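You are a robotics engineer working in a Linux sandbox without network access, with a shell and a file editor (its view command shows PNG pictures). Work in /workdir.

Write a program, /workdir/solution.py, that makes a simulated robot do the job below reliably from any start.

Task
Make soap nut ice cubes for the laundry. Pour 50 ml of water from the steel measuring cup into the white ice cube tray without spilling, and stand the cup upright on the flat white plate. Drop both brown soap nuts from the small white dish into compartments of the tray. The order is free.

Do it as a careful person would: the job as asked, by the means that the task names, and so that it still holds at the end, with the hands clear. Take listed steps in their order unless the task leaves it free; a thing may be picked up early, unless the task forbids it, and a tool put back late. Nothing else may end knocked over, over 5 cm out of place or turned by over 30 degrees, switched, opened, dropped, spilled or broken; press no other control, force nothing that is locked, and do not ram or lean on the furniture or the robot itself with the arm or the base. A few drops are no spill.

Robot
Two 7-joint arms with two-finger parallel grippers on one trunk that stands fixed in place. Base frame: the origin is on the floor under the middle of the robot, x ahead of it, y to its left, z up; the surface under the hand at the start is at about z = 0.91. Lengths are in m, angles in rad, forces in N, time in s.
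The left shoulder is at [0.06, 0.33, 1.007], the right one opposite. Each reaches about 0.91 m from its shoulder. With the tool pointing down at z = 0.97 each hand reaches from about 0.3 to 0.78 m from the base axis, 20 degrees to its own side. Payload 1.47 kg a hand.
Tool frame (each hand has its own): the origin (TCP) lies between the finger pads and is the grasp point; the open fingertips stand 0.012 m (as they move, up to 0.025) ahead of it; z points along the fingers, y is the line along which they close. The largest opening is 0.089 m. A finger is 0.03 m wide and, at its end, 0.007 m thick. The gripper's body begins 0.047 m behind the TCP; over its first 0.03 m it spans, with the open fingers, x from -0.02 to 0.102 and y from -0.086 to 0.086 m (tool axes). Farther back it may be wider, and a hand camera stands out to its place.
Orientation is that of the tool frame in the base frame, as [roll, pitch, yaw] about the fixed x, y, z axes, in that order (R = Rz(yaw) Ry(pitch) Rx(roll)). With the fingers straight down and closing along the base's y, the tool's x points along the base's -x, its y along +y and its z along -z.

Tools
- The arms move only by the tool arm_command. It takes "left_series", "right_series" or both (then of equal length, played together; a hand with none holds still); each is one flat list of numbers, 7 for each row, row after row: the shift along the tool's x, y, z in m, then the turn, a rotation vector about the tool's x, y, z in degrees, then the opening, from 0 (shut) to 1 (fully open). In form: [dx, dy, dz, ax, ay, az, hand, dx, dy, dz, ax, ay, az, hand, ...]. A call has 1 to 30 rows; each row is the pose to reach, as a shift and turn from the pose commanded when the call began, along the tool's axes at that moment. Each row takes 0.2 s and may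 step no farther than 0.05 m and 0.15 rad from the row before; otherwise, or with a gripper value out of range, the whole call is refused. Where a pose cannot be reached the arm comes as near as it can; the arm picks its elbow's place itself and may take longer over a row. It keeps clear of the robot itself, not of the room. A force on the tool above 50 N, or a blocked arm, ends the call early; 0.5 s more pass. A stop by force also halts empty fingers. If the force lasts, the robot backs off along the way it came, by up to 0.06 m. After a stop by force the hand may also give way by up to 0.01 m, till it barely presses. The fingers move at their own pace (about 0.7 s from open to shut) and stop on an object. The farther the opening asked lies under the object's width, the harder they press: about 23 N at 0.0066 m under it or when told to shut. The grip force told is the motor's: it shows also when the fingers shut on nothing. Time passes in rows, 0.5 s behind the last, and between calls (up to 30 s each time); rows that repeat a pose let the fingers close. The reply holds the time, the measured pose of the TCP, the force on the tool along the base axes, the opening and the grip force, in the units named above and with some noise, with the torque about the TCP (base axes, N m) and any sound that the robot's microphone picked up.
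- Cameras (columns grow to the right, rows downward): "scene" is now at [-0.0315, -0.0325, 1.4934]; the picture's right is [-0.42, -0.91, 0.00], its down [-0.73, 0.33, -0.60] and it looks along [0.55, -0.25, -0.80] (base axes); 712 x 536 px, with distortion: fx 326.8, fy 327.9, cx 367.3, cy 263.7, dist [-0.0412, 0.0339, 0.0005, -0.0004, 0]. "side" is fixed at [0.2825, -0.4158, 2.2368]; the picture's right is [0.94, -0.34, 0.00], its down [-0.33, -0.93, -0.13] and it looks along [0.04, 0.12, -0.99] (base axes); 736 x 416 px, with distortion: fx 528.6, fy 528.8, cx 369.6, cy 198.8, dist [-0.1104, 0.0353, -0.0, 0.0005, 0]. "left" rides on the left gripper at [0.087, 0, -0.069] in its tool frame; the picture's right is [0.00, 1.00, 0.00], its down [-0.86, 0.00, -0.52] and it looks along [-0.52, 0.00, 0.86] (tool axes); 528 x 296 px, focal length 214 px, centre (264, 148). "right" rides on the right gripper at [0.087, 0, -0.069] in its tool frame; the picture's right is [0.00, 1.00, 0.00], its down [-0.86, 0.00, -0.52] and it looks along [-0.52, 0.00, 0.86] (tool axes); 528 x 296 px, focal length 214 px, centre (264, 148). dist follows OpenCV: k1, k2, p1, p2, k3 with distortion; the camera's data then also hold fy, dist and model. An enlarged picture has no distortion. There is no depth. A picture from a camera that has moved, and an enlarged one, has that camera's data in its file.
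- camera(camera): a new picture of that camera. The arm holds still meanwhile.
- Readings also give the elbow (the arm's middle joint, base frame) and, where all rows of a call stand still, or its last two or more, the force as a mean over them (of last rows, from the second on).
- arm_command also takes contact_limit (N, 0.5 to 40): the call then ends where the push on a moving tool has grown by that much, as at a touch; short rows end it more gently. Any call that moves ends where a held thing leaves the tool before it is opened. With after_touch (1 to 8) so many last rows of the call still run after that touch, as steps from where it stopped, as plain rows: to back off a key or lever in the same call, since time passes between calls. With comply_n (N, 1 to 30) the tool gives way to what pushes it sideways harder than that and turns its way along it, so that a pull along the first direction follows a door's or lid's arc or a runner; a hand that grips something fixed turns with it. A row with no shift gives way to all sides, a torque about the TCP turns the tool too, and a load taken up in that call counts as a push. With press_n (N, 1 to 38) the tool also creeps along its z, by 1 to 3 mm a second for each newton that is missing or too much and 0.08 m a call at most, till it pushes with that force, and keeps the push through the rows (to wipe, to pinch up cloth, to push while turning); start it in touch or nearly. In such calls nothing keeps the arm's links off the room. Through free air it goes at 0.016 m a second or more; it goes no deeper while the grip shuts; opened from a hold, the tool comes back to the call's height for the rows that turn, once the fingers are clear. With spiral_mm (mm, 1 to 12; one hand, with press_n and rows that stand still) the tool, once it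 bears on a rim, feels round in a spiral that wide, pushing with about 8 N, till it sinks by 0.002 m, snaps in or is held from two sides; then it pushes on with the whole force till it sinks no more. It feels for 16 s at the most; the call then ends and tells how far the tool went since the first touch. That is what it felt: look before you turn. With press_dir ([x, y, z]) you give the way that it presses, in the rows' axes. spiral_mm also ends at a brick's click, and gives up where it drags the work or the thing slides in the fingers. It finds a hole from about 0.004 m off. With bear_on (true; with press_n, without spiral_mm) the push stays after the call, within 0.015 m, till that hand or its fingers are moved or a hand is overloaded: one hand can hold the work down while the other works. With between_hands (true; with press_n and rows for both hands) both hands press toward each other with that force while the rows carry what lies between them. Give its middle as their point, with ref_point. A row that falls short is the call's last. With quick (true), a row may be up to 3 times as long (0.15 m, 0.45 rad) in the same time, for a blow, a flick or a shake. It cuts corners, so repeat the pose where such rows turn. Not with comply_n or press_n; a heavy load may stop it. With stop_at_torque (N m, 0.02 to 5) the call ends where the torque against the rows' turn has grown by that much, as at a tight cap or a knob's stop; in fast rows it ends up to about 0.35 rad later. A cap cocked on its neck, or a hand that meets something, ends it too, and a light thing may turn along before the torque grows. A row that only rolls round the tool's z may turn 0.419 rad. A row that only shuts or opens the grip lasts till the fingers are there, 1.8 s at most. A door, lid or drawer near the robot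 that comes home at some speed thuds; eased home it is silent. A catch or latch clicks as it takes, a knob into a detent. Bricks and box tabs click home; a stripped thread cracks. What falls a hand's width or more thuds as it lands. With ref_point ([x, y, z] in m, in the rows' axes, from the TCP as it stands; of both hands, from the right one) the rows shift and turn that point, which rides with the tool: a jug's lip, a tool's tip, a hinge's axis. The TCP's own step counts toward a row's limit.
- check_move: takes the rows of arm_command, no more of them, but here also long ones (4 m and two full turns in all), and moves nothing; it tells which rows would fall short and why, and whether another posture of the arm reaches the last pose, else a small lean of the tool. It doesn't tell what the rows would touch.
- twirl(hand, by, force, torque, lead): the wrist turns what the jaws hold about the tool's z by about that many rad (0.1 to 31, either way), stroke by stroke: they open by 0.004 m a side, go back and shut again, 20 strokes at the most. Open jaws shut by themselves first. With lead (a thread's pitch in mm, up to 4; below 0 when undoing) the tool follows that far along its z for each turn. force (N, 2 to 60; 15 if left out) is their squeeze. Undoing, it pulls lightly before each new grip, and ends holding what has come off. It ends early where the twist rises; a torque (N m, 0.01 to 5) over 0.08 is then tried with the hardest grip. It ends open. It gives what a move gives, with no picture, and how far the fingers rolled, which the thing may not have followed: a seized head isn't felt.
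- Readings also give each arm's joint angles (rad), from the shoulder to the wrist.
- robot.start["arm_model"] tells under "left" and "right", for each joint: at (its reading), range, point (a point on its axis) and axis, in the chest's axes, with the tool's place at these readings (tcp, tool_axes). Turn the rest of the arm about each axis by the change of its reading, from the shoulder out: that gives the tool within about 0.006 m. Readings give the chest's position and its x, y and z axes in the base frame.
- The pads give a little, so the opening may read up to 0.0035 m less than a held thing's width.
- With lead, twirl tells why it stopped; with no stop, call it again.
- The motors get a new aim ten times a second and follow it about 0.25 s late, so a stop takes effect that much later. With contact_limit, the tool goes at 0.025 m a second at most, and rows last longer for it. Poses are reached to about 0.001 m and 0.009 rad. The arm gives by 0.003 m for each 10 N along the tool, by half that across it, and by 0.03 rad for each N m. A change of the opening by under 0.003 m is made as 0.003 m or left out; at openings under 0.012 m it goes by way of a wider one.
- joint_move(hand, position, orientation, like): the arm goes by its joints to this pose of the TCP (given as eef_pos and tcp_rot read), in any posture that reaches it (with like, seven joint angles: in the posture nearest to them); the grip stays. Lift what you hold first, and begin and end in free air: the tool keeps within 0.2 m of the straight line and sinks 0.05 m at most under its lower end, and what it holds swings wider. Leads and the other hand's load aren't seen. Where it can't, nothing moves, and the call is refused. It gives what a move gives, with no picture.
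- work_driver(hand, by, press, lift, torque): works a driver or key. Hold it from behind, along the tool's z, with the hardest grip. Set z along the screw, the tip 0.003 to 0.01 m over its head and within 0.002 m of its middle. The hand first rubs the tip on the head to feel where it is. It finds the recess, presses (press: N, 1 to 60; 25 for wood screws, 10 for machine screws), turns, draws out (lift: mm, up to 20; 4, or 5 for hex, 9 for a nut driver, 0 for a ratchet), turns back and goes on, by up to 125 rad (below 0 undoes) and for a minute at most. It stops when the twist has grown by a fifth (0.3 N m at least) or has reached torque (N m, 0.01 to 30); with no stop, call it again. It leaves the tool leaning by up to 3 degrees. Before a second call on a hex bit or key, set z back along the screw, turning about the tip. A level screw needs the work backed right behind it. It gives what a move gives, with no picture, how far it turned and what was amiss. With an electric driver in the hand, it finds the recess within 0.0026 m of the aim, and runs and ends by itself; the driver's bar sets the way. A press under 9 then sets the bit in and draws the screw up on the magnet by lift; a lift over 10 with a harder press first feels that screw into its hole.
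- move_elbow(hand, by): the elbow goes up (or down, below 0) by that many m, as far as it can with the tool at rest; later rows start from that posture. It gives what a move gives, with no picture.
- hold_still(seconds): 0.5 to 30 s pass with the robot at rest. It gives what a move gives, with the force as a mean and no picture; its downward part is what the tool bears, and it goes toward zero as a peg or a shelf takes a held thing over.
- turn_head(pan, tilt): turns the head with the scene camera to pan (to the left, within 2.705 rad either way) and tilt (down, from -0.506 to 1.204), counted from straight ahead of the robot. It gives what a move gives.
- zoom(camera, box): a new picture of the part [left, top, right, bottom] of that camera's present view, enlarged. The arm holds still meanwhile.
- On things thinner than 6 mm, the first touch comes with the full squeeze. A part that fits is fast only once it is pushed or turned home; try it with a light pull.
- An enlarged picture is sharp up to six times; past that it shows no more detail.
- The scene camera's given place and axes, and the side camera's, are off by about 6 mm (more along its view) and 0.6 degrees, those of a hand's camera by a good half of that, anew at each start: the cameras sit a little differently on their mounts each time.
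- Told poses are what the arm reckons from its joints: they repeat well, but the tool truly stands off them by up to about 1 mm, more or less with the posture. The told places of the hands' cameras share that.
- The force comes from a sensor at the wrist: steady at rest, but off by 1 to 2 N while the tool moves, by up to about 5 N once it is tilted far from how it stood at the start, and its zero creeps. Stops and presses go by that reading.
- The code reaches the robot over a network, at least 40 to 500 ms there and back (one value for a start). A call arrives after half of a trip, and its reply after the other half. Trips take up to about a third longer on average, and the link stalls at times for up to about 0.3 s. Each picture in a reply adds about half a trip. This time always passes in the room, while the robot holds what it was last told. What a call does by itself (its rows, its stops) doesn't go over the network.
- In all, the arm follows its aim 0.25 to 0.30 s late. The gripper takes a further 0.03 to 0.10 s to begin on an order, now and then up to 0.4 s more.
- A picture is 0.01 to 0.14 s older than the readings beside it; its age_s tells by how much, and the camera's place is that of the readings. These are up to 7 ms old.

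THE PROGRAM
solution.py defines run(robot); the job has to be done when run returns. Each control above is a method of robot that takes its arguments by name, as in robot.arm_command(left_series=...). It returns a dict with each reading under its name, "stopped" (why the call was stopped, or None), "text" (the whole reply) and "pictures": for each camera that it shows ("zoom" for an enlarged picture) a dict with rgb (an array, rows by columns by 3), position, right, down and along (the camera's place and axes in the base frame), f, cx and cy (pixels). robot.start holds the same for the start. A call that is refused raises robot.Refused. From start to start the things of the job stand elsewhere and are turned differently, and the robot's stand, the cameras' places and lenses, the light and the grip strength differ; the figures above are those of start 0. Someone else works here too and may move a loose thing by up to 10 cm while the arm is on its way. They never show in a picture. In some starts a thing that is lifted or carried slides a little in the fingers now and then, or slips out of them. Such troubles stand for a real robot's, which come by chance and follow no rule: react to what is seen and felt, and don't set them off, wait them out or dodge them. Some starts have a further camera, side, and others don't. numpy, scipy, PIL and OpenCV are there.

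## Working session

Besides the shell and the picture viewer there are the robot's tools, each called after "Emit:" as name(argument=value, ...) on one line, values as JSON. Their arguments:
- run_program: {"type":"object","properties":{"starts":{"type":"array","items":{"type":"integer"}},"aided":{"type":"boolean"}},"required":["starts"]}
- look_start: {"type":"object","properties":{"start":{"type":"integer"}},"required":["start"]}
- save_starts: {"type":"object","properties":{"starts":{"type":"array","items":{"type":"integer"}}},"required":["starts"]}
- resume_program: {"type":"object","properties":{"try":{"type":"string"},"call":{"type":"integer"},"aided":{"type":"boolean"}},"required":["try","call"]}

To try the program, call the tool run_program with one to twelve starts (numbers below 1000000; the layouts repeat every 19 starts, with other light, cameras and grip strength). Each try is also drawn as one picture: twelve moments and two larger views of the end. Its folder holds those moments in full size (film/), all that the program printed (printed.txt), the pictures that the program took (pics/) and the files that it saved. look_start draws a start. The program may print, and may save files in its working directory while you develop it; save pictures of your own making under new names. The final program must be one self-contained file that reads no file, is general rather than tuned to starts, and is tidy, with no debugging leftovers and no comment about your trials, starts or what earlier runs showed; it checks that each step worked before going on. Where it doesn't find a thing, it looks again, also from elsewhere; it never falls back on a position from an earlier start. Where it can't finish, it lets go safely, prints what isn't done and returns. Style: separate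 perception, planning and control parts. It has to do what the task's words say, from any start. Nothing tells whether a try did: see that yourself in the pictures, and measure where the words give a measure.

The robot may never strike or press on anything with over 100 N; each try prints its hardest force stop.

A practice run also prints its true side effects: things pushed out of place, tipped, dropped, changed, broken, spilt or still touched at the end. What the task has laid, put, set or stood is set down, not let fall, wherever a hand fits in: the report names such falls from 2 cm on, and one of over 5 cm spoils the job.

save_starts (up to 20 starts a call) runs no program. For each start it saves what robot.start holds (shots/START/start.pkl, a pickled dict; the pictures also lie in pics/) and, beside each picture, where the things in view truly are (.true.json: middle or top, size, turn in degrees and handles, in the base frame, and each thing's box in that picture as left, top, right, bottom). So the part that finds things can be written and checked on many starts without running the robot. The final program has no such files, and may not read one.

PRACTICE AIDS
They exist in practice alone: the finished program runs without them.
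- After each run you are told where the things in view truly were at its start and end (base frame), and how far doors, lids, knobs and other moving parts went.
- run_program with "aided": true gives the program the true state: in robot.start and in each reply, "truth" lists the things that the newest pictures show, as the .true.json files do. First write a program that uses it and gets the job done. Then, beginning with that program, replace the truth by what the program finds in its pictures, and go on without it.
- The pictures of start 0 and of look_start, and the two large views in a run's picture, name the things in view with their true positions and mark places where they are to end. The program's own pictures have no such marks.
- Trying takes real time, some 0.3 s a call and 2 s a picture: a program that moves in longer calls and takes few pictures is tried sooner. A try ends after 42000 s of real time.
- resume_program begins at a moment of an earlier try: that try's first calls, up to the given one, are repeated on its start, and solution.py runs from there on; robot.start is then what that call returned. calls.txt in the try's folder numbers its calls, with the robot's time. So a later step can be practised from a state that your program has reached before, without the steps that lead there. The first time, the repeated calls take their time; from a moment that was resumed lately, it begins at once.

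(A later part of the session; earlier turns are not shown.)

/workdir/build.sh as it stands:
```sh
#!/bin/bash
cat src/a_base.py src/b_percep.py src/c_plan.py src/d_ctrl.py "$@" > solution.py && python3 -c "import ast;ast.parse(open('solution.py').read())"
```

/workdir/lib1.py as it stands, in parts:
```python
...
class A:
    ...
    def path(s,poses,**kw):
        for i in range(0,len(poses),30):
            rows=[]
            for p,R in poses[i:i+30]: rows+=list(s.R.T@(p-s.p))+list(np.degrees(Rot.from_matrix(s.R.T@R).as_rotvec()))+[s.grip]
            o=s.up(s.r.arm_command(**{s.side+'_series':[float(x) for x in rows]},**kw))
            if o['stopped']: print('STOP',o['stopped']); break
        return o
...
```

```bash
cd /workdir && ./build.sh && cmp solution.py sol_034.py && echo same && cat > /tmp/ends.py <<'EOF'
import sys, glob, os
from PIL import Image, ImageDraw
run=sys.argv[1]
ds=sorted(glob.glob(f'/workdir/runs/{run}_start*'))
tiles=[]
for d in ds:
    fs=sorted(glob.glob(d+'/film/*'))
    if d==ds[0]: print([os.path.basename(f) for f in fs], Image.open(fs[-1]).size)
    im=Image.open(d+'/film.png').crop((640,620,1280,980)).resize((533,300))
    ImageDraw.Draw(im).text((5,5),os.path.basename(d),fill=(255,0,0)); tiles.append(im)
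W=3; out=Image.new('RGB',(533*W,300*((len(tiles)+W-1)//W)))
for k,t in enumerate(tiles): out.paste(t,(533*(k%W),300*(k//W)))
out.save(f'/workdir/v/ends_{run}.png')
EOF
python /tmp/ends.py 032
```

```text
same
['00_0s.png', '01_11s.png', '02_22s.png', '03_34s.png', '04_47s.png', '05_60s.png', '06_78s.png', '07_91s.png', '08_103s.png', '09_119s.png', '10_134s.png', '11_144s.png'] (640, 400)
```

Emit:
run_program(starts=[1083,1084,1085,1086,1087,1088,1090,1091,1092,1095,1098,1099])

```text
start 1083: the program ran to its end; ended at 135 s after 94 calls; force stops 0; side effects: none; picture: runs/035_start1083/film.png
truly, at the start (base frame, m): measuring cup middle [0.321, -0.5, 0.936], turned -70.0 degrees; ice cube tray middle [0.35, -0.2, 0.926], turned -90.0 degrees; side plate middle [0.555, -0.285, 0.92], turned -90.0 degrees; soap nut middle [0.474, -0.111, 0.923], turned -107.0 degrees; soap nut middle [0.517, -0.125, 0.924], turned 157.0 degrees; whipping disc middle [0.497, 0.007, 0.942], turned to -0.0 degrees (shut 0.0, open 360.0); soap nut dish middle [0.486, -0.104, 0.925], turned -89.0 degrees; blender foot middle [0.574, 0.007, 0.941], turned -90.0 degrees; kitchen scale tare button middle [0.5, -0.529, 0.929], slid to -0.0 (shut 0.0, open 0.002)
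truly, at the end (base frame, m): measuring cup middle [0.515, -0.278, 0.942], turned 169.0 degrees; ice cube tray middle [0.35, -0.2, 0.926], turned -90.0 degrees; side plate middle [0.555, -0.285, 0.92], turned -90.0 degrees; soap nut middle [0.373, -0.137, 0.922], turned -91.0 degrees; soap nut middle [0.322, -0.135, 0.921], turned -59.0 degrees; measuring jug middle [0.745, -0.26, 0.982], turned 110.0 degrees; soap nut dish middle [0.486, -0.104, 0.925], turned -89.0 degrees; kitchen scale middle [0.59, -0.48, 0.919], turned -94.0 degrees; blender cord middle [0.773, -0.119, 0.926]; kitchen scale tare button middle [0.5, -0.529, 0.929], slid to -0.0 (shut 0.0, open 0.002); blender foot middle [0.574, 0.007, 0.941], turned -90.0 degrees; whipping disc middle [0.497, 0.007, 0.942], turned to -0.0 degrees (shut 0.0, open 360.0); kettle lid middle [0.825, -0.456, 1.125], turned to -0.0 degrees (shut 0.0, open 82.0); kitchen roll middle [0.895, -0.27, 1.025], turned -90.0 degrees; kettle switch middle [0.752, -0.538, 0.948], turned to 0.0 degrees (shut 0.0, open 14.0); kettle middle [0.834, -0.483, 1.024], turned -70.0 degrees
truly, parts that move: whipping disc turns from 0 (shut) to 360 (open) degrees: -0 at the start, -0 to -0 on the way, -0 at the end; kitchen scale tare button slides from 0 (shut) to 2 (open) mm: -0 at the start, -0 to -0 on the way, -0 at the end; kettle lid turns from 0 (shut) to 82 (open) degrees: -0 at the start, -0 to -0 on the way, -0 at the end; blender high speed button slides from 0 (shut) to 3 (open) mm: -0 at the start, -0 to -0 on the way, -0 at the end; blender low speed button slides from 0 (shut) to 3 (open) mm: -0 at the start, -0 to -0 on the way, -0 at the end; kettle switch turns from 0 (shut) to 14 (open) degrees: 0 at the start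, 0 to 0 on the way, 0 at the end
Soap nuts in the tray: 2. Water poured: about 50 ml.

start 1084: the program ran to its end; ended at 113 s after 80 calls; force stops 0; side effects: none; picture: runs/035_start1084/film.png
truly, at the start (base frame, m): measuring cup middle [0.345, -0.51, 0.936], turned 174.0 degrees; ice cube tray middle [0.312, -0.244, 0.926], turned -98.0 degrees; side plate middle [0.555, -0.285, 0.92], turned -90.0 degrees; soap nut middle [0.473, -0.108, 0.923], turned -99.0 degrees; soap nut middle [0.518, -0.125, 0.924], turned 156.0 degrees; whipping disc middle [0.497, 0.007, 0.942], turned to -0.0 degrees (shut 0.0, open 360.0); soap nut dish middle [0.486, -0.104, 0.925], turned -89.0 degrees; blender foot middle [0.574, 0.007, 0.941], turned -90.0 degrees
truly, at the end (base frame, m): measuring cup middle [0.513, -0.279, 0.942], turned 172.0 degrees; ice cube tray middle [0.312, -0.243, 0.926], turned -98.0 degrees; side plate middle [0.555, -0.285, 0.92], turned -90.0 degrees; soap nut middle [0.334, -0.18, 0.921], turned 148.0 degrees; soap nut middle [0.309, -0.164, 0.922], turned -51.0 degrees; measuring jug middle [0.745, -0.26, 0.982], turned 110.0 degrees; kitchen scale middle [0.59, -0.48, 0.919], turned -94.0 degrees; soap nut dish middle [0.486, -0.104, 0.925], turned -89.0 degrees; kitchen scale tare button middle [0.5, -0.529, 0.929], slid to -0.0 (shut 0.0, open 0.002); blender cord middle [0.773, -0.119, 0.926]; kettle lid middle [0.825, -0.456, 1.125], turned to -0.0 degrees (shut 0.0, open 82.0); kettle switch middle [0.752, -0.538, 0.948], turned to 0.0 degrees (shut 0.0, open 14.0); blender foot middle [0.574, 0.007, 0.941], turned -90.0 degrees; kettle middle [0.834, -0.483, 1.024], turned -70.0 degrees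; whipping disc middle [0.497, 0.007, 0.942], turned to -0.0 degrees (shut 0.0, open 360.0); kettle base middle [0.824, -0.453, 0.921], turned -70.0 degrees
truly, parts that move: whipping disc turns from 0 (shut) to 360 (open) degrees: -0 at the start, -0 to -0 on the way, -0 at the end; kitchen scale tare button slides from 0 (shut) to 2 (open) mm: -0 at the start, -0 to -0 on the way, -0 at the end; kettle lid turns from 0 (shut) to 82 (open) degrees: -0 at the start, -0 to -0 on the way, -0 at the end; blender high speed button slides from 0 (shut) to 3 (open) mm: -0 at the start, -0 to -0 on the way, -0 at the end; blender low speed button slides from 0 (shut) to 3 (open) mm: -0 at the start, -0 to -0 on the way, -0 at the end; kettle switch turns from 0 (shut) to 14 (open) degrees: 0 at the start, 0 to 0 on the way, 0 at the end
Soap nuts in the tray: 2. Water poured: about 50 ml.

start 1085: the program ran to its end; ended at 122 s after 83 calls; force stops 0; side effects: spilled 5 ml or g; something was spilt; picture: runs/035_start1085/film.png
truly, at the start (base frame, m): measuring cup middle [0.349, -0.546, 0.936], turned -128.0 degrees; ice cube tray middle [0.307, -0.258, 0.926], turned 86.0 degrees; side plate middle [0.555, -0.335, 0.92], turned -90.0 degrees; soap nut middle [0.474, -0.161, 0.923], turned -107.0 degrees; soap nut middle [0.517, -0.175, 0.924], turned 157.0 degrees; whipping disc middle [0.497, -0.043, 0.942], turned to -0.0 degrees (shut 0.0, open 360.0); soap nut dish middle [0.486, -0.154, 0.925], turned -89.0 degrees; blender foot middle [0.574, -0.043, 0.941], turned -90.0 degrees; kitchen scale tare button middle [0.5, -0.579, 0.929], slid to -0.0 (shut 0.0, open 0.002); glass bowl middle [0.635, 0.2, 0.97], turned -90.0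 degrees
truly, at the end (base frame, m): measuring cup middle [0.537, -0.374, 0.942], turned -114.0 degrees; ice cube tray middle [0.307, -0.258, 0.926], turned 86.0 degrees; side plate middle [0.555, -0.335, 0.92], turned -90.0 degrees; soap nut middle [0.336, -0.184, 0.922], turned 123.0 degrees; soap nut middle [0.298, -0.191, 0.923], turned 148.0 degrees; measuring jug middle [0.745, -0.31, 0.982], turned 110.0 degrees; soap nut dish middle [0.486, -0.154, 0.925], turned -89.0 degrees; kitchen scale middle [0.59, -0.53, 0.919], turned -94.0 degrees; blender cord middle [0.773, -0.169, 0.926]; kitchen scale tare button middle [0.5, -0.579, 0.929], slid to -0.0 (shut 0.0, open 0.002); blender foot middle [0.574, -0.043, 0.941], turned -90.0 degrees; whipping disc middle [0.497, -0.043, 0.942], turned to -0.0 degrees (shut 0.0, open 360.0); kettle lid middle [0.825, -0.506, 1.125], turned to -0.0 degrees (shut 0.0, open 82.0); kitchen roll middle [0.895, -0.32, 1.025], turned -90.0 degrees; kettle switch middle [0.752, -0.588, 0.948], turned to 0.0 degrees (shut 0.0, open 14.0); kettle middle [0.834, -0.533, 1.024], turned -70.0 degrees
truly, parts that move: whipping disc turns from 0 (shut) to 360 (open) degrees: -0 at the start, -0 to -0 on the way, -0 at the end; kitchen scale tare button slides from 0 (shut) to 2 (open) mm: -0 at the start, -0 to -0 on the way, -0 at the end; blender high speed button slides from 0 (shut) to 3 (open) mm: -0 at the start, -0 to -0 on the way, -0 at the end; blender low speed button slides from 0 (shut) to 3 (open) mm: -0 at the start, -0 to -0 on the way, -0 at the end; kettle switch turns from 0 (shut) to 14 (open) degrees: 0 at the start, 0 to 0 on the way, 0 at the end; kettle lid turns from 0 (shut) to 82 (open) degrees: -0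 at the start, -0 to -0 on the way, -0 at the end
Soap nuts in the tray: 2. Water poured: about 49 ml.

start 1086: the program ran to its end; ended at 176 s after 100 calls; force stops 0; side effects: none; picture: runs/035_start1086/film.png
truly, at the start (base frame, m): measuring cup middle [0.339, -0.554, 0.936], turned 16.0 degrees; ice cube tray middle [0.353, -0.219, 0.926], turned -82.0 degrees; side plate middle [0.605, -0.285, 0.92], turned -90.0 degrees; soap nut middle [0.524, -0.111, 0.923], turned -107.0 degrees; soap nut middle [0.567, -0.125, 0.924], turned 157.0 degrees; whipping disc middle [0.547, 0.007, 0.942], turned to -0.0 degrees (shut 0.0, open 360.0); soap nut dish middle [0.536, -0.104, 0.925], turned -89.0 degrees; blender foot middle [0.624, 0.007, 0.941], turned -90.0 degrees
truly, at the end (base frame, m): measuring cup middle [0.607, -0.244, 0.942], turned 84.0 degrees; ice cube tray middle [0.353, -0.219, 0.926], turned -82.0 degrees; side plate middle [0.605, -0.285, 0.92], turned -90.0 degrees; soap nut middle [0.365, -0.151, 0.922], turned 53.0 degrees; soap nut middle [0.379, -0.286, 0.922], turned -6.0 degrees; measuring jug middle [0.795, -0.26, 0.982], turned 110.0 degrees; kitchen scale middle [0.64, -0.48, 0.919], turned -94.0 degrees; soap nut dish middle [0.536, -0.104, 0.925], turned -89.0 degrees; kitchen scale tare button middle [0.55, -0.529, 0.929], slid to -0.0 (shut 0.0, open 0.002); blender cord middle [0.823, -0.119, 0.926]; kettle lid middle [0.875, -0.456, 1.125], turned to -0.0 degrees (shut 0.0, open 82.0); blender foot middle [0.624, 0.007, 0.941], turned -90.0 degrees; kettle switch middle [0.802, -0.538, 0.948], turned to 0.0 degrees (shut 0.0, open 14.0); whipping disc middle [0.547, 0.007, 0.942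], turned to -0.0 degrees (shut 0.0, open 360.0); kettle middle [0.884, -0.483, 1.024], turned -70.0 degrees; kettle base middle [0.874, -0.453, 0.921], turned -70.0 degrees
truly, parts that move: whipping disc turns from 0 (shut) to 360 (open) degrees: -0 at the start, -0 to -0 on the way, -0 at the end; kitchen scale tare button slides from 0 (shut) to 2 (open) mm: -0 at the start, -0 to -0 on the way, -0 at the end; blender high speed button slides from 0 (shut) to 3 (open) mm: -0 at the start, -0 to -0 on the way, -0 at the end; blender low speed button slides from 0 (shut) to 3 (open) mm: -0 at the start, -0 to -0 on the way, -0 at the end; kettle switch turns from 0 (shut) to 14 (open) degrees: 0 at the start, 0 to 0 on the way, 0 at the end; kettle lid turns from 0 (shut) to 82 (open) degrees: -0 at the start, -0 to -0 on the way, -0 at the end
Soap nuts in the tray: 2. Water poured: about 56 ml.

start 1087: the program ran to its end; ended at 140 s after 94 calls; force stops 0; side effects: none; picture: runs/035_start1087/film.png
truly, at the start (base frame, m): measuring cup middle [0.432, -0.569, 0.936], turned 120.0 degrees; ice cube tray middle [0.362, -0.258, 0.926], turned -90.0 degrees; side plate middle [0.605, -0.335, 0.92], turned -90.0 degrees; soap nut middle [0.524, -0.161, 0.923], turned -107.0 degrees; soap nut middle [0.567, -0.175, 0.924], turned 157.0 degrees; whipping disc middle [0.547, -0.043, 0.942], turned to -0.0 degrees (shut 0.0, open 360.0); soap nut dish middle [0.536, -0.154, 0.925], turned -89.0 degrees; blender foot middle [0.624, -0.043, 0.941], turned -90.0 degrees
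truly, at the end (base frame, m): measuring cup middle [0.56, -0.336, 0.942], turned -179.0 degrees; ice cube tray middle [0.362, -0.258, 0.926], turned -90.0 degrees; side plate middle [0.605, -0.335, 0.92], turned -90.0 degrees; soap nut middle [0.388, -0.193, 0.922], turned 170.0 degrees; soap nut middle [0.349, -0.193, 0.92], turned 176.0 degrees; measuring jug middle [0.795, -0.31, 0.982], turned 110.0 degrees; soap nut dish middle [0.536, -0.154, 0.925], turned -89.0 degrees; kitchen scale middle [0.64, -0.53, 0.919], turned -94.0 degrees; kitchen scale tare button middle [0.55, -0.579, 0.929], slid to -0.0 (shut 0.0, open 0.002); blender cord middle [0.823, -0.169, 0.926]; blender foot middle [0.624, -0.043, 0.941], turned -90.0 degrees; whipping disc middle [0.547, -0.043, 0.942], turned to -0.0 degrees (shut 0.0, open 360.0); kettle lid middle [0.875, -0.506, 1.125], turned to -0.0 degrees (shut 0.0, open 82.0); kitchen roll middle [0.945, -0.32, 1.025], turned -90.0 degrees; kettle switch middle [0.802, -0.588, 0.948], turned to 0.0 degrees (shut 0.0, open 14.0); kettle middle [0.884, -0.533, 1.024], turned -70.0 degrees
truly, parts that move: whipping disc turns from 0 (shut) to 360 (open) degrees: -0 at the start, -0 to -0 on the way, -0 at the end; kitchen scale tare button slides from 0 (shut) to 2 (open) mm: -0 at the start, -0 to -0 on the way, -0 at the end; blender high speed button slides from 0 (shut) to 3 (open) mm: -0 at the start, -0 to -0 on the way, -0 at the end; blender low speed button slides from 0 (shut) to 3 (open) mm: -0 at the start, -0 to -0 on the way, -0 at the end; kettle switch turns from 0 (shut) to 14 (open) degrees: 0 at the start, 0 to 0 on the way, 0 at the end; kettle lid turns from 0 (shut) to 82 (open) degrees: -0 at the start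, -0 to -0 on the way, -0 at the end
Soap nuts in the tray: 2. Water poured: about 50 ml.

start 1088: the program ran to its end; ended at 113 s after 77 calls; force stops 0; side effects: none; picture: runs/035_start1088/film.png
truly, at the start (base frame, m): measuring cup middle [0.343, -0.522, 0.936], turned -163.0 degrees; ice cube tray middle [0.35, -0.2, 0.926], turned -90.0 degrees; side plate middle [0.555, -0.285, 0.92], turned -90.0 degrees; soap nut middle [0.474, -0.111, 0.923], turned -107.0 degrees; soap nut middle [0.517, -0.125, 0.924], turned 157.0 degrees; whipping disc middle [0.497, 0.007, 0.942], turned to -0.0 degrees (shut 0.0, open 360.0); soap nut dish middle [0.486, -0.104, 0.925], turned -89.0 degrees; blender foot middle [0.574, 0.007, 0.941], turned -90.0 degrees; kitchen scale tare button middle [0.5, -0.529, 0.929], slid to -0.0 (shut 0.0, open 0.002); kitchen scale middle [0.59, -0.48, 0.919], turned -94.0 degrees
truly, at the end (base frame, m): measuring cup middle [0.516, -0.304, 0.942], turned -155.0 degrees; ice cube tray middle [0.35, -0.2, 0.926], turned -90.0 degrees; side plate middle [0.555, -0.285, 0.92], turned -90.0 degrees; soap nut middle [0.373, -0.131, 0.922], turned -76.0 degrees; soap nut middle [0.335, -0.135, 0.923], turned -57.0 degrees; measuring jug middle [0.745, -0.26, 0.982], turned 110.0 degrees; kitchen scale middle [0.59, -0.48, 0.919], turned -94.0 degrees; soap nut dish middle [0.486, -0.104, 0.925], turned -89.0 degrees; kitchen scale tare button middle [0.5, -0.529, 0.929], slid to -0.0 (shut 0.0, open 0.002); blender cord middle [0.773, -0.119, 0.926]; kettle lid middle [0.825, -0.456, 1.125], turned to -0.0 degrees (shut 0.0, open 82.0); kettle switch middle [0.752, -0.538, 0.948], turned to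 0.0 degrees (shut 0.0, open 14.0); blender foot middle [0.574, 0.007, 0.941], turned -90.0 degrees; whipping disc middle [0.497, 0.007, 0.942], turned to -0.0 degrees (shut 0.0, open 360.0); kettle middle [0.834, -0.483, 1.024], turned -70.0 degrees; kettle base middle [0.824, -0.453, 0.921], turned -70.0 degrees
truly, parts that move: whipping disc turns from 0 (shut) to 360 (open) degrees: -0 at the start, -0 to -0 on the way, -0 at the end; kitchen scale tare button slides from 0 (shut) to 2 (open) mm: -0 at the start, -0 to -0 on the way, -0 at the end; kettle lid turns from 0 (shut) to 82 (open) degrees: -0 at the start, -0 to -0 on the way, -0 at the end; blender high speed button slides from 0 (shut) to 3 (open) mm: -0 at the start, -0 to -0 on the way, -0 at the end; blender low speed button slides from 0 (shut) to 3 (open) mm: -0 at the start, -0 to -0 on the way, -0 at the end; kettle switch turns from 0 (shut) to 14 (open) degrees: 0 at the start, 0 to 0 on the way, 0 at the end
Soap nuts in the tray: 2. Water poured: about 50 ml.

start 1090: the program ran to its end; ended at 138 s after 93 calls; force stops 0; side effects: none; picture: runs/035_start1090/film.png
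truly, at the start (base frame, m): measuring cup middle [0.396, -0.573, 0.936], turned 81.0 degrees; ice cube tray middle [0.311, -0.206, 0.926], turned -92.0 degrees; side plate middle [0.605, -0.335, 0.92], turned -90.0 degrees; soap nut middle [0.525, -0.162, 0.923], turned -115.0 degrees; soap nut middle [0.568, -0.175, 0.924], turned 156.0 degrees; whipping disc middle [0.547, -0.043, 0.942], turned to -0.0 degrees (shut 0.0, open 360.0); soap nut dish middle [0.536, -0.154, 0.925], turned -89.0 degrees; kitchen scale tare button middle [0.55, -0.579, 0.929], slid to -0.0 (shut 0.0, open 0.002); blender foot middle [0.624, -0.043, 0.941], turned -90.0 degrees; kitchen scale middle [0.64, -0.53, 0.919], turned -94.0 degrees
truly, at the end (base frame, m): measuring cup middle [0.565, -0.336, 0.942], turned 178.0 degrees; ice cube tray middle [0.311, -0.206, 0.926], turned -92.0 degrees; side plate middle [0.605, -0.335, 0.92], turned -90.0 degrees; soap nut middle [0.324, -0.141, 0.922], turned 103.0 degrees; soap nut middle [0.322, -0.272, 0.92], turned -43.0 degrees; measuring jug middle [0.795, -0.31, 0.982], turned 110.0 degrees; kitchen scale middle [0.64, -0.53, 0.919], turned -94.0 degrees; soap nut dish middle [0.536, -0.154, 0.925], turned -89.0 degrees; kitchen scale tare button middle [0.55, -0.579, 0.929], slid to -0.0 (shut 0.0, open 0.002); blender cord middle [0.823, -0.169, 0.926]; kettle lid middle [0.875, -0.506, 1.125], turned to -0.0 degrees (shut 0.0, open 82.0); kettle switch middle [0.802, -0.588, 0.948], turned to 0.0 degrees (shut 0.0, open 14.0); blender foot middle [0.624, -0.043, 0.941], turned -90.0 degrees; kettle middle [0.884, -0.533, 1.024], turned -70.0 degrees; kettle base middle [0.874, -0.503, 0.921], turned -70.0 degrees; whipping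 disc middle [0.547, -0.043, 0.942], turned to -0.0 degrees (shut 0.0, open 360.0)
truly, parts that move: whipping disc turns from 0 (shut) to 360 (open) degrees: -0 at the start, -0 to -0 on the way, -0 at the end; kitchen scale tare button slides from 0 (shut) to 2 (open) mm: -0 at the start, -0 to -0 on the way, -0 at the end; blender high speed button slides from 0 (shut) to 3 (open) mm: -0 at the start, -0 to -0 on the way, -0 at the end; blender low speed button slides from 0 (shut) to 3 (open) mm: -0 at the start, -0 to -0 on the way, -0 at the end; kettle switch turns from 0 (shut) to 14 (open) degrees: 0 at the start, 0 to 0 on the way, 0 at the end; kettle lid turns from 0 (shut) to 82 (open) degrees: -0 at the start, -0 to -0 on the way, -0 at the end
Soap nuts in the tray: 2. Water poured: about 51 ml.

start 1091: the program ran to its end; ended at 158 s after 95 calls; force stops 0; side effects: none; picture: runs/035_start1091/film.png
truly, at the start (base frame, m): measuring cup middle [0.353, -0.511, 0.936], turned -41.0 degrees; ice cube tray middle [0.4, -0.25, 0.926], turned -90.0 degrees; side plate middle [0.605, -0.335, 0.92], turned -90.0 degrees; soap nut middle [0.525, -0.162, 0.923], turned -115.0 degrees; soap nut middle [0.568, -0.175, 0.924], turned 156.0 degrees; whipping disc middle [0.547, -0.043, 0.942], turned to -0.0 degrees (shut 0.0, open 360.0); kitchen scale tare button middle [0.55, -0.579, 0.929], slid to -0.0 (shut 0.0, open 0.002); soap nut dish middle [0.536, -0.154, 0.925], turned -89.0 degrees; kitchen scale middle [0.64, -0.53, 0.919], turned -94.0 degrees; blender foot middle [0.624, -0.043, 0.941], turned -90.0 degrees
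truly, at the end (base frame, m): measuring cup middle [0.566, -0.336, 0.942], turned 179.0 degrees; ice cube tray middle [0.4, -0.25, 0.926], turned -90.0 degrees; side plate middle [0.605, -0.335, 0.92], turned -90.0 degrees; soap nut middle [0.414, -0.175, 0.922], turned 21.0 degrees; soap nut middle [0.388, -0.178, 0.921], turned -174.0 degrees; measuring jug middle [0.795, -0.31, 0.982], turned 110.0 degrees; kitchen scale middle [0.64, -0.53, 0.919], turned -94.0 degrees; soap nut dish middle [0.536, -0.151, 0.925], turned -90.0 degrees; kitchen scale tare button middle [0.55, -0.579, 0.929], slid to -0.0 (shut 0.0, open 0.002); blender cord middle [0.823, -0.169, 0.926]; kettle lid middle [0.875, -0.506, 1.125], turned to -0.0 degrees (shut 0.0, open 82.0); kettle switch middle [0.802, -0.588, 0.948], turned to 0.0 degrees (shut 0.0, open 14.0); blender foot middle [0.624, -0.043, 0.941], turned -90.0 degrees; kettle middle [0.884, -0.533, 1.024], turned -70.0 degrees; kettle base middle [0.874, -0.503, 0.921], turned -70.0 degrees; kitchen roll middle [0.945, -0.32, 1.025], turned -90.0 degrees
truly, parts that move: whipping disc turns from 0 (shut) to 360 (open) degrees: -0 at the start, -0 to -0 on the way, -0 at the end; kitchen scale tare button slides from 0 (shut) to 2 (open) mm: -0 at the start, -0 to -0 on the way, -0 at the end; blender high speed button slides from 0 (shut) to 3 (open) mm: -0 at the start, -0 to -0 on the way, -0 at the end; blender low speed button slides from 0 (shut) to 3 (open) mm: -0 at the start, -0 to -0 on the way, -0 at the end; kettle switch turns from 0 (shut) to 14 (open) degrees: 0 at the start, 0 to 0 on the way, 0 at the end; kettle lid turns from 0 (shut) to 82 (open) degrees: -0 at the start, -0 to -0 on the way, -0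 at the end
Soap nuts in the tray: 2. Water poured: about 54 ml.

start 1092: the program ran to its end; ended at 122 s after 82 calls; force stops 0; side effects: none; picture: runs/035_start1092/film.png
truly, at the start (base frame, m): measuring cup middle [0.342, -0.262, 0.936], turned -148.0 degrees; ice cube tray middle [0.375, 0.001, 0.926], turned 99.0 degrees; side plate middle [0.605, -0.235, 0.92], turned -90.0 degrees; soap nut middle [0.523, -0.058, 0.923], turned -99.0 degrees; soap nut middle [0.568, -0.075, 0.924], turned 156.0 degrees; whipping disc middle [0.547, 0.057, 0.942], turned to -0.0 degrees (shut 0.0, open 360.0); soap nut dish middle [0.536, -0.054, 0.925], turned -89.0 degrees; blender foot middle [0.624, 0.057, 0.941], turned -90.0 degrees; glass bowl middle [0.685, 0.3, 0.97], turned -90.0 degrees; kitchen scale tare button middle [0.55, -0.479, 0.929], slid to -0.0 (shut 0.0, open 0.002); white board middle [0.685, 0.3, 0.914], turned -88.0 degrees
truly, at the end (base frame, m): measuring cup middle [0.563, -0.24, 0.942], turned -172.0 degrees; ice cube tray middle [0.375, 0.001, 0.926], turned 99.0 degrees; side plate middle [0.605, -0.235, 0.92], turned -90.0 degrees; soap nut middle [0.398, -0.061, 0.922], turned 7.0 degrees; soap nut middle [0.373, -0.072, 0.922], turned -163.0 degrees; measuring jug middle [0.795, -0.21, 0.982], turned 110.0 degrees; soap nut dish middle [0.536, -0.054, 0.925], turned -89.0 degrees; kitchen scale middle [0.64, -0.43, 0.919], turned -94.0 degrees; blender cord middle [0.823, -0.069, 0.926]; kitchen scale tare button middle [0.55, -0.479, 0.929], slid to -0.0 (shut 0.0, open 0.002); blender foot middle [0.624, 0.057, 0.941], turned -90.0 degrees; whipping disc middle [0.547, 0.057, 0.942], turned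 to -0.0 degrees (shut 0.0, open 360.0); kettle lid middle [0.875, -0.406, 1.125], turned to -0.0 degrees (shut 0.0, open 82.0); kitchen roll middle [0.945, -0.22, 1.025], turned -90.0 degrees; kettle switch middle [0.802, -0.488, 0.948], turned to 0.0 degrees (shut 0.0, open 14.0); kettle middle [0.884, -0.433, 1.024], turned -70.0 degrees
truly, parts that move: whipping disc turns from 0 (shut) to 360 (open) degrees: -0 at the start, -0 to -0 on the way, -0 at the end; kitchen scale tare button slides from 0 (shut) to 2 (open) mm: -0 at the start, -0 to -0 on the way, -0 at the end; blender high speed button slides from 0 (shut) to 3 (open) mm: -0 at the start, -0 to -0 on the way, -0 at the end; blender low speed button slides from 0 (shut) to 3 (open) mm: -0 at the start, -0 to -0 on the way, -0 at the end; jar cupboard door turns from 0 (shut) to 108 (open) degrees: 0 at the start, 0 to 0 on the way, 0 at the end; kettle switch turns from 0 (shut) to 14 (open) degrees: 0 at the start, 0 to 0 on the way, 0 at the end; kettle lid turns from 0 (shut) to 82 (open) degrees: -0 at the start, -0 to -0 on the way, -0 at the end
Soap nuts in the tray: 2. Water poured: about 52 ml.

start 1095: the program ran to its end; ended at 155 s after 98 calls; force stops 0; side effects: none; picture: runs/035_start1095/film.png
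truly, at the start (base frame, m): measuring cup middle [0.322, -0.444, 0.936], turned -107.0 degrees; ice cube tray middle [0.4, -0.15, 0.926], turned -90.0 degrees; side plate middle [0.605, -0.235, 0.92], turned -90.0 degrees; soap nut middle [0.525, -0.062, 0.923], turned -115.0 degrees; soap nut middle [0.568, -0.075, 0.924], turned 156.0 degrees; whipping disc middle [0.547, 0.057, 0.942], turned to -0.0 degrees (shut 0.0, open 360.0); soap nut dish middle [0.536, -0.054, 0.925], turned -89.0 degrees; blender foot middle [0.624, 0.057, 0.941], turned -90.0 degrees; kitchen scale tare button middle [0.55, -0.479, 0.929], slid to -0.0 (shut 0.0, open 0.002); kitchen scale middle [0.64, -0.43, 0.919], turned -94.0 degrees
truly, at the end (base frame, m): measuring cup middle [0.569, -0.217, 0.942], turned 155.0 degrees; ice cube tray middle [0.4, -0.15, 0.926], turned -90.0 degrees; side plate middle [0.605, -0.235, 0.92], turned -90.0 degrees; soap nut middle [0.425, -0.083, 0.923], turned 163.0 degrees; soap nut middle [0.378, -0.085, 0.922], turned 158.0 degrees; measuring jug middle [0.795, -0.21, 0.982], turned 110.0 degrees; soap nut dish middle [0.536, -0.054, 0.925], turned -89.0 degrees; kitchen scale middle [0.64, -0.43, 0.919], turned -94.0 degrees; blender cord middle [0.823, -0.069, 0.926]; kitchen scale tare button middle [0.55, -0.479, 0.929], slid to -0.0 (shut 0.0, open 0.002); blender foot middle [0.624, 0.057, 0.941], turned -90.0 degrees; whipping disc middle [0.547, 0.057, 0.942], turned to -0.0 degrees (shut 0.0, open 360.0); kettle lid middle [0.875, -0.406, 1.125], turned to -0.0 degrees (shut 0.0, open 82.0); kitchen roll middle [0.945, -0.22, 1.025], turned -90.0 degrees; kettle switch middle [0.802, -0.488, 0.948], turned to 0.0 degrees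 (shut 0.0, open 14.0); kettle middle [0.884, -0.433, 1.024], turned -70.0 degrees
truly, parts that move: whipping disc turns from 0 (shut) to 360 (open) degrees: -0 at the start, -0 to -0 on the way, -0 at the end; kitchen scale tare button slides from 0 (shut) to 2 (open) mm: -0 at the start, -0 to -0 on the way, -0 at the end; blender high speed button slides from 0 (shut) to 3 (open) mm: -0 at the start, -0 to -0 on the way, -0 at the end; blender low speed button slides from 0 (shut) to 3 (open) mm: -0 at the start, -0 to -0 on the way, -0 at the end; kettle switch turns from 0 (shut) to 14 (open) degrees: 0 at the start, 0 to 0 on the way, 0 at the end; kettle lid turns from 0 (shut) to 82 (open) degrees: -0 at the start, -0 to -0 on the way, -0 at the end
Soap nuts in the tray: 2. Water poured: about 52 ml.

start 1098: the program ran to its end; ended at 141 s after 102 calls; force stops 0; side effects: none; picture: runs/035_start1098/film.png
truly, at the start (base frame, m): measuring cup middle [0.42, -0.437, 0.936], turned -129.0 degrees; ice cube tray middle [0.45, -0.2, 0.926], turned -90.0 degrees; side plate middle [0.655, -0.285, 0.92], turned -90.0 degrees; soap nut middle [0.575, -0.112, 0.923], turned -115.0 degrees; soap nut middle [0.618, -0.125, 0.924], turned 156.0 degrees; whipping disc middle [0.597, 0.007, 0.942], turned to -0.0 degrees (shut 0.0, open 360.0); soap nut dish middle [0.586, -0.104, 0.925], turned -89.0 degrees; blender foot middle [0.674, 0.007, 0.941], turned -90.0 degrees
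truly, at the end (base frame, m): measuring cup middle [0.612, -0.285, 0.942], turned -180.0 degrees; ice cube tray middle [0.45, -0.2, 0.926], turned -90.0 degrees; side plate middle [0.655, -0.285, 0.92], turned -90.0 degrees; soap nut middle [0.468, -0.133, 0.923], turned -90.0 degrees; soap nut middle [0.438, -0.134, 0.921], turned 128.0 degrees; measuring jug middle [0.845, -0.26, 0.982], turned 110.0 degrees; kitchen scale middle [0.69, -0.48, 0.919], turned -94.0 degrees; soap nut dish middle [0.586, -0.104, 0.925], turned -89.0 degrees; kitchen scale tare button middle [0.6, -0.529, 0.929], slid to -0.0 (shut 0.0, open 0.002); blender cord middle [0.873, -0.119, 0.926]; kettle lid middle [0.925, -0.456, 1.125], turned to -0.0 degrees (shut 0.0, open 82.0); blender foot middle [0.674, 0.007, 0.941], turned -90.0 degrees; kettle switch middle [0.852, -0.538, 0.948], turned to 0.0 degrees (shut 0.0, open 14.0); whipping disc middle [0.597, 0.007, 0.942], turned to -0.0 degrees (shut 0.0, open 360.0); kettle middle [0.934, -0.483, 1.024], turned -70.0 degrees; kettle base middle [0.924, -0.453, 0.921], turned -70.0 degrees
truly, parts that move: whipping disc turns from 0 (shut) to 360 (open) degrees: -0 at the start, -0 to -0 on the way, -0 at the end; kitchen scale tare button slides from 0 (shut) to 2 (open) mm: -0 at the start, -0 to -0 on the way, -0 at the end; blender high speed button slides from 0 (shut) to 3 (open) mm: -0 at the start, -0 to -0 on the way, -0 at the end; blender low speed button slides from 0 (shut) to 3 (open) mm: -0 at the start, -0 to -0 on the way, -0 at the end; kettle switch turns from 0 (shut) to 14 (open) degrees: 0 at the start, 0 to 0 on the way, 0 at the end; kettle lid turns from 0 (shut) to 82 (open) degrees: -0 at the start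, -0 to -0 on the way, -0 at the end
Soap nuts in the tray: 2. Water poured: about 51 ml.

start 1099: the program ran to its end; ended at 157 s after 100 calls; force stops 0; side effects: none; picture: runs/035_start1099/film.png
truly, at the start (base frame, m): measuring cup middle [0.398, -0.55, 0.936], turned 172.0 degrees; ice cube tray middle [0.363, -0.232, 0.926], turned -82.0 degrees; side plate middle [0.605, -0.285, 0.92], turned -90.0 degrees; soap nut middle [0.525, -0.112, 0.923], turned -115.0 degrees; soap nut middle [0.568, -0.125, 0.924], turned 156.0 degrees; whipping disc middle [0.547, 0.007, 0.942], turned to -0.0 degrees (shut 0.0, open 360.0); soap nut dish middle [0.536, -0.104, 0.925], turned -89.0 degrees; blender foot middle [0.624, 0.007, 0.941], turned -90.0 degrees; kitchen scale tare button middle [0.55, -0.529, 0.929], slid to -0.0 (shut 0.0, open 0.002)
truly, at the end (base frame, m): measuring cup middle [0.563, -0.291, 0.942], turned -172.0 degrees; ice cube tray middle [0.363, -0.232, 0.926], turned -82.0 degrees; side plate middle [0.605, -0.285, 0.92], turned -90.0 degrees; soap nut middle [0.371, -0.163, 0.922], turned 61.0 degrees; soap nut middle [0.341, -0.166, 0.921], turned 79.0 degrees; measuring jug middle [0.795, -0.26, 0.982], turned 110.0 degrees; soap nut dish middle [0.536, -0.104, 0.925], turned -89.0 degrees; kitchen scale middle [0.64, -0.48, 0.919], turned -94.0 degrees; blender cord middle [0.823, -0.119, 0.926]; kitchen scale tare button middle [0.55, -0.529, 0.929], slid to -0.0 (shut 0.0, open 0.002); blender foot middle [0.624, 0.007, 0.941], turned -90.0 degrees; whipping disc middle [0.547, 0.007, 0.942], turned to -0.0 degrees (shut 0.0, open 360.0); kettle lid middle [0.875, -0.456, 1.125], turned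 to -0.0 degrees (shut 0.0, open 82.0); kitchen roll middle [0.945, -0.27, 1.025], turned -90.0 degrees; kettle switch middle [0.802, -0.538, 0.948], turned to 0.0 degrees (shut 0.0, open 14.0); kettle middle [0.884, -0.483, 1.024], turned -70.0 degrees
truly, parts that move: whipping disc turns from 0 (shut) to 360 (open) degrees: -0 at the start, -0 to -0 on the way, -0 at the end; kitchen scale tare button slides from 0 (shut) to 2 (open) mm: -0 at the start, -0 to -0 on the way, -0 at the end; kettle switch turns from 0 (shut) to 14 (open) degrees: 0 at the start, 0 to 0 on the way, 0 at the end; kettle lid turns from 0 (shut) to 82 (open) degrees: -0 at the start, -0 to -0 on the way, -0 at the end
Soap nuts in the tray: 2. Water poured: about 51 ml.
```

```bash
cd /workdir && cmp solution.py sol_034.py && echo same; python /tmp/ends.py 035; ls runs/035_start1085/pics | grep png | tail -16; tail -26 runs/035_start1085/calls.txt | tr '\n' ';'
```

```text
same
['00_0s.png', '01_15s.png', '02_31s.png', '03_36s.png', '04_48s.png', '05_61s.png', '06_75s.png', '07_88s.png', '08_102s.png', '09_111s.png', '10_124s.png', '11_135s.png'] (640, 400)
057_right.png
060_right.png
062_right.png
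063_zoom.png
066_right.png
067_zoom.png
072_right.png
078_zoom.png
081_zoom.png
083_right.png
084_zoom.png
089_zoom.png
093_right.png
094_zoom.png
100_zoom.png
101_right.png
58 85.6 s arm_command;59 85.7 s camera;60 87.3 s arm_command;61 90.0 s arm_command;62 91.8 s arm_command;63 93.3 s arm_command;64 93.4 s zoom;65 95.6 s arm_command;66 95.8 s zoom;67 99.4 s arm_command;68 99.5 s camera;69 100.2 s zoom;70 101.4 s arm_command;71 103.9 s arm_command;72 106.0 s arm_command;73 106.1 s zoom;74 108.6 s arm_command;75 112.5 s arm_command;76 112.6 s camera;77 112.8 s zoom;78 115.7 s arm_command;79 117.0 s arm_command;80 118.9 s arm_command;81 121.0 s arm_command;82 121.1 s zoom;83 121.7 s camera;
```

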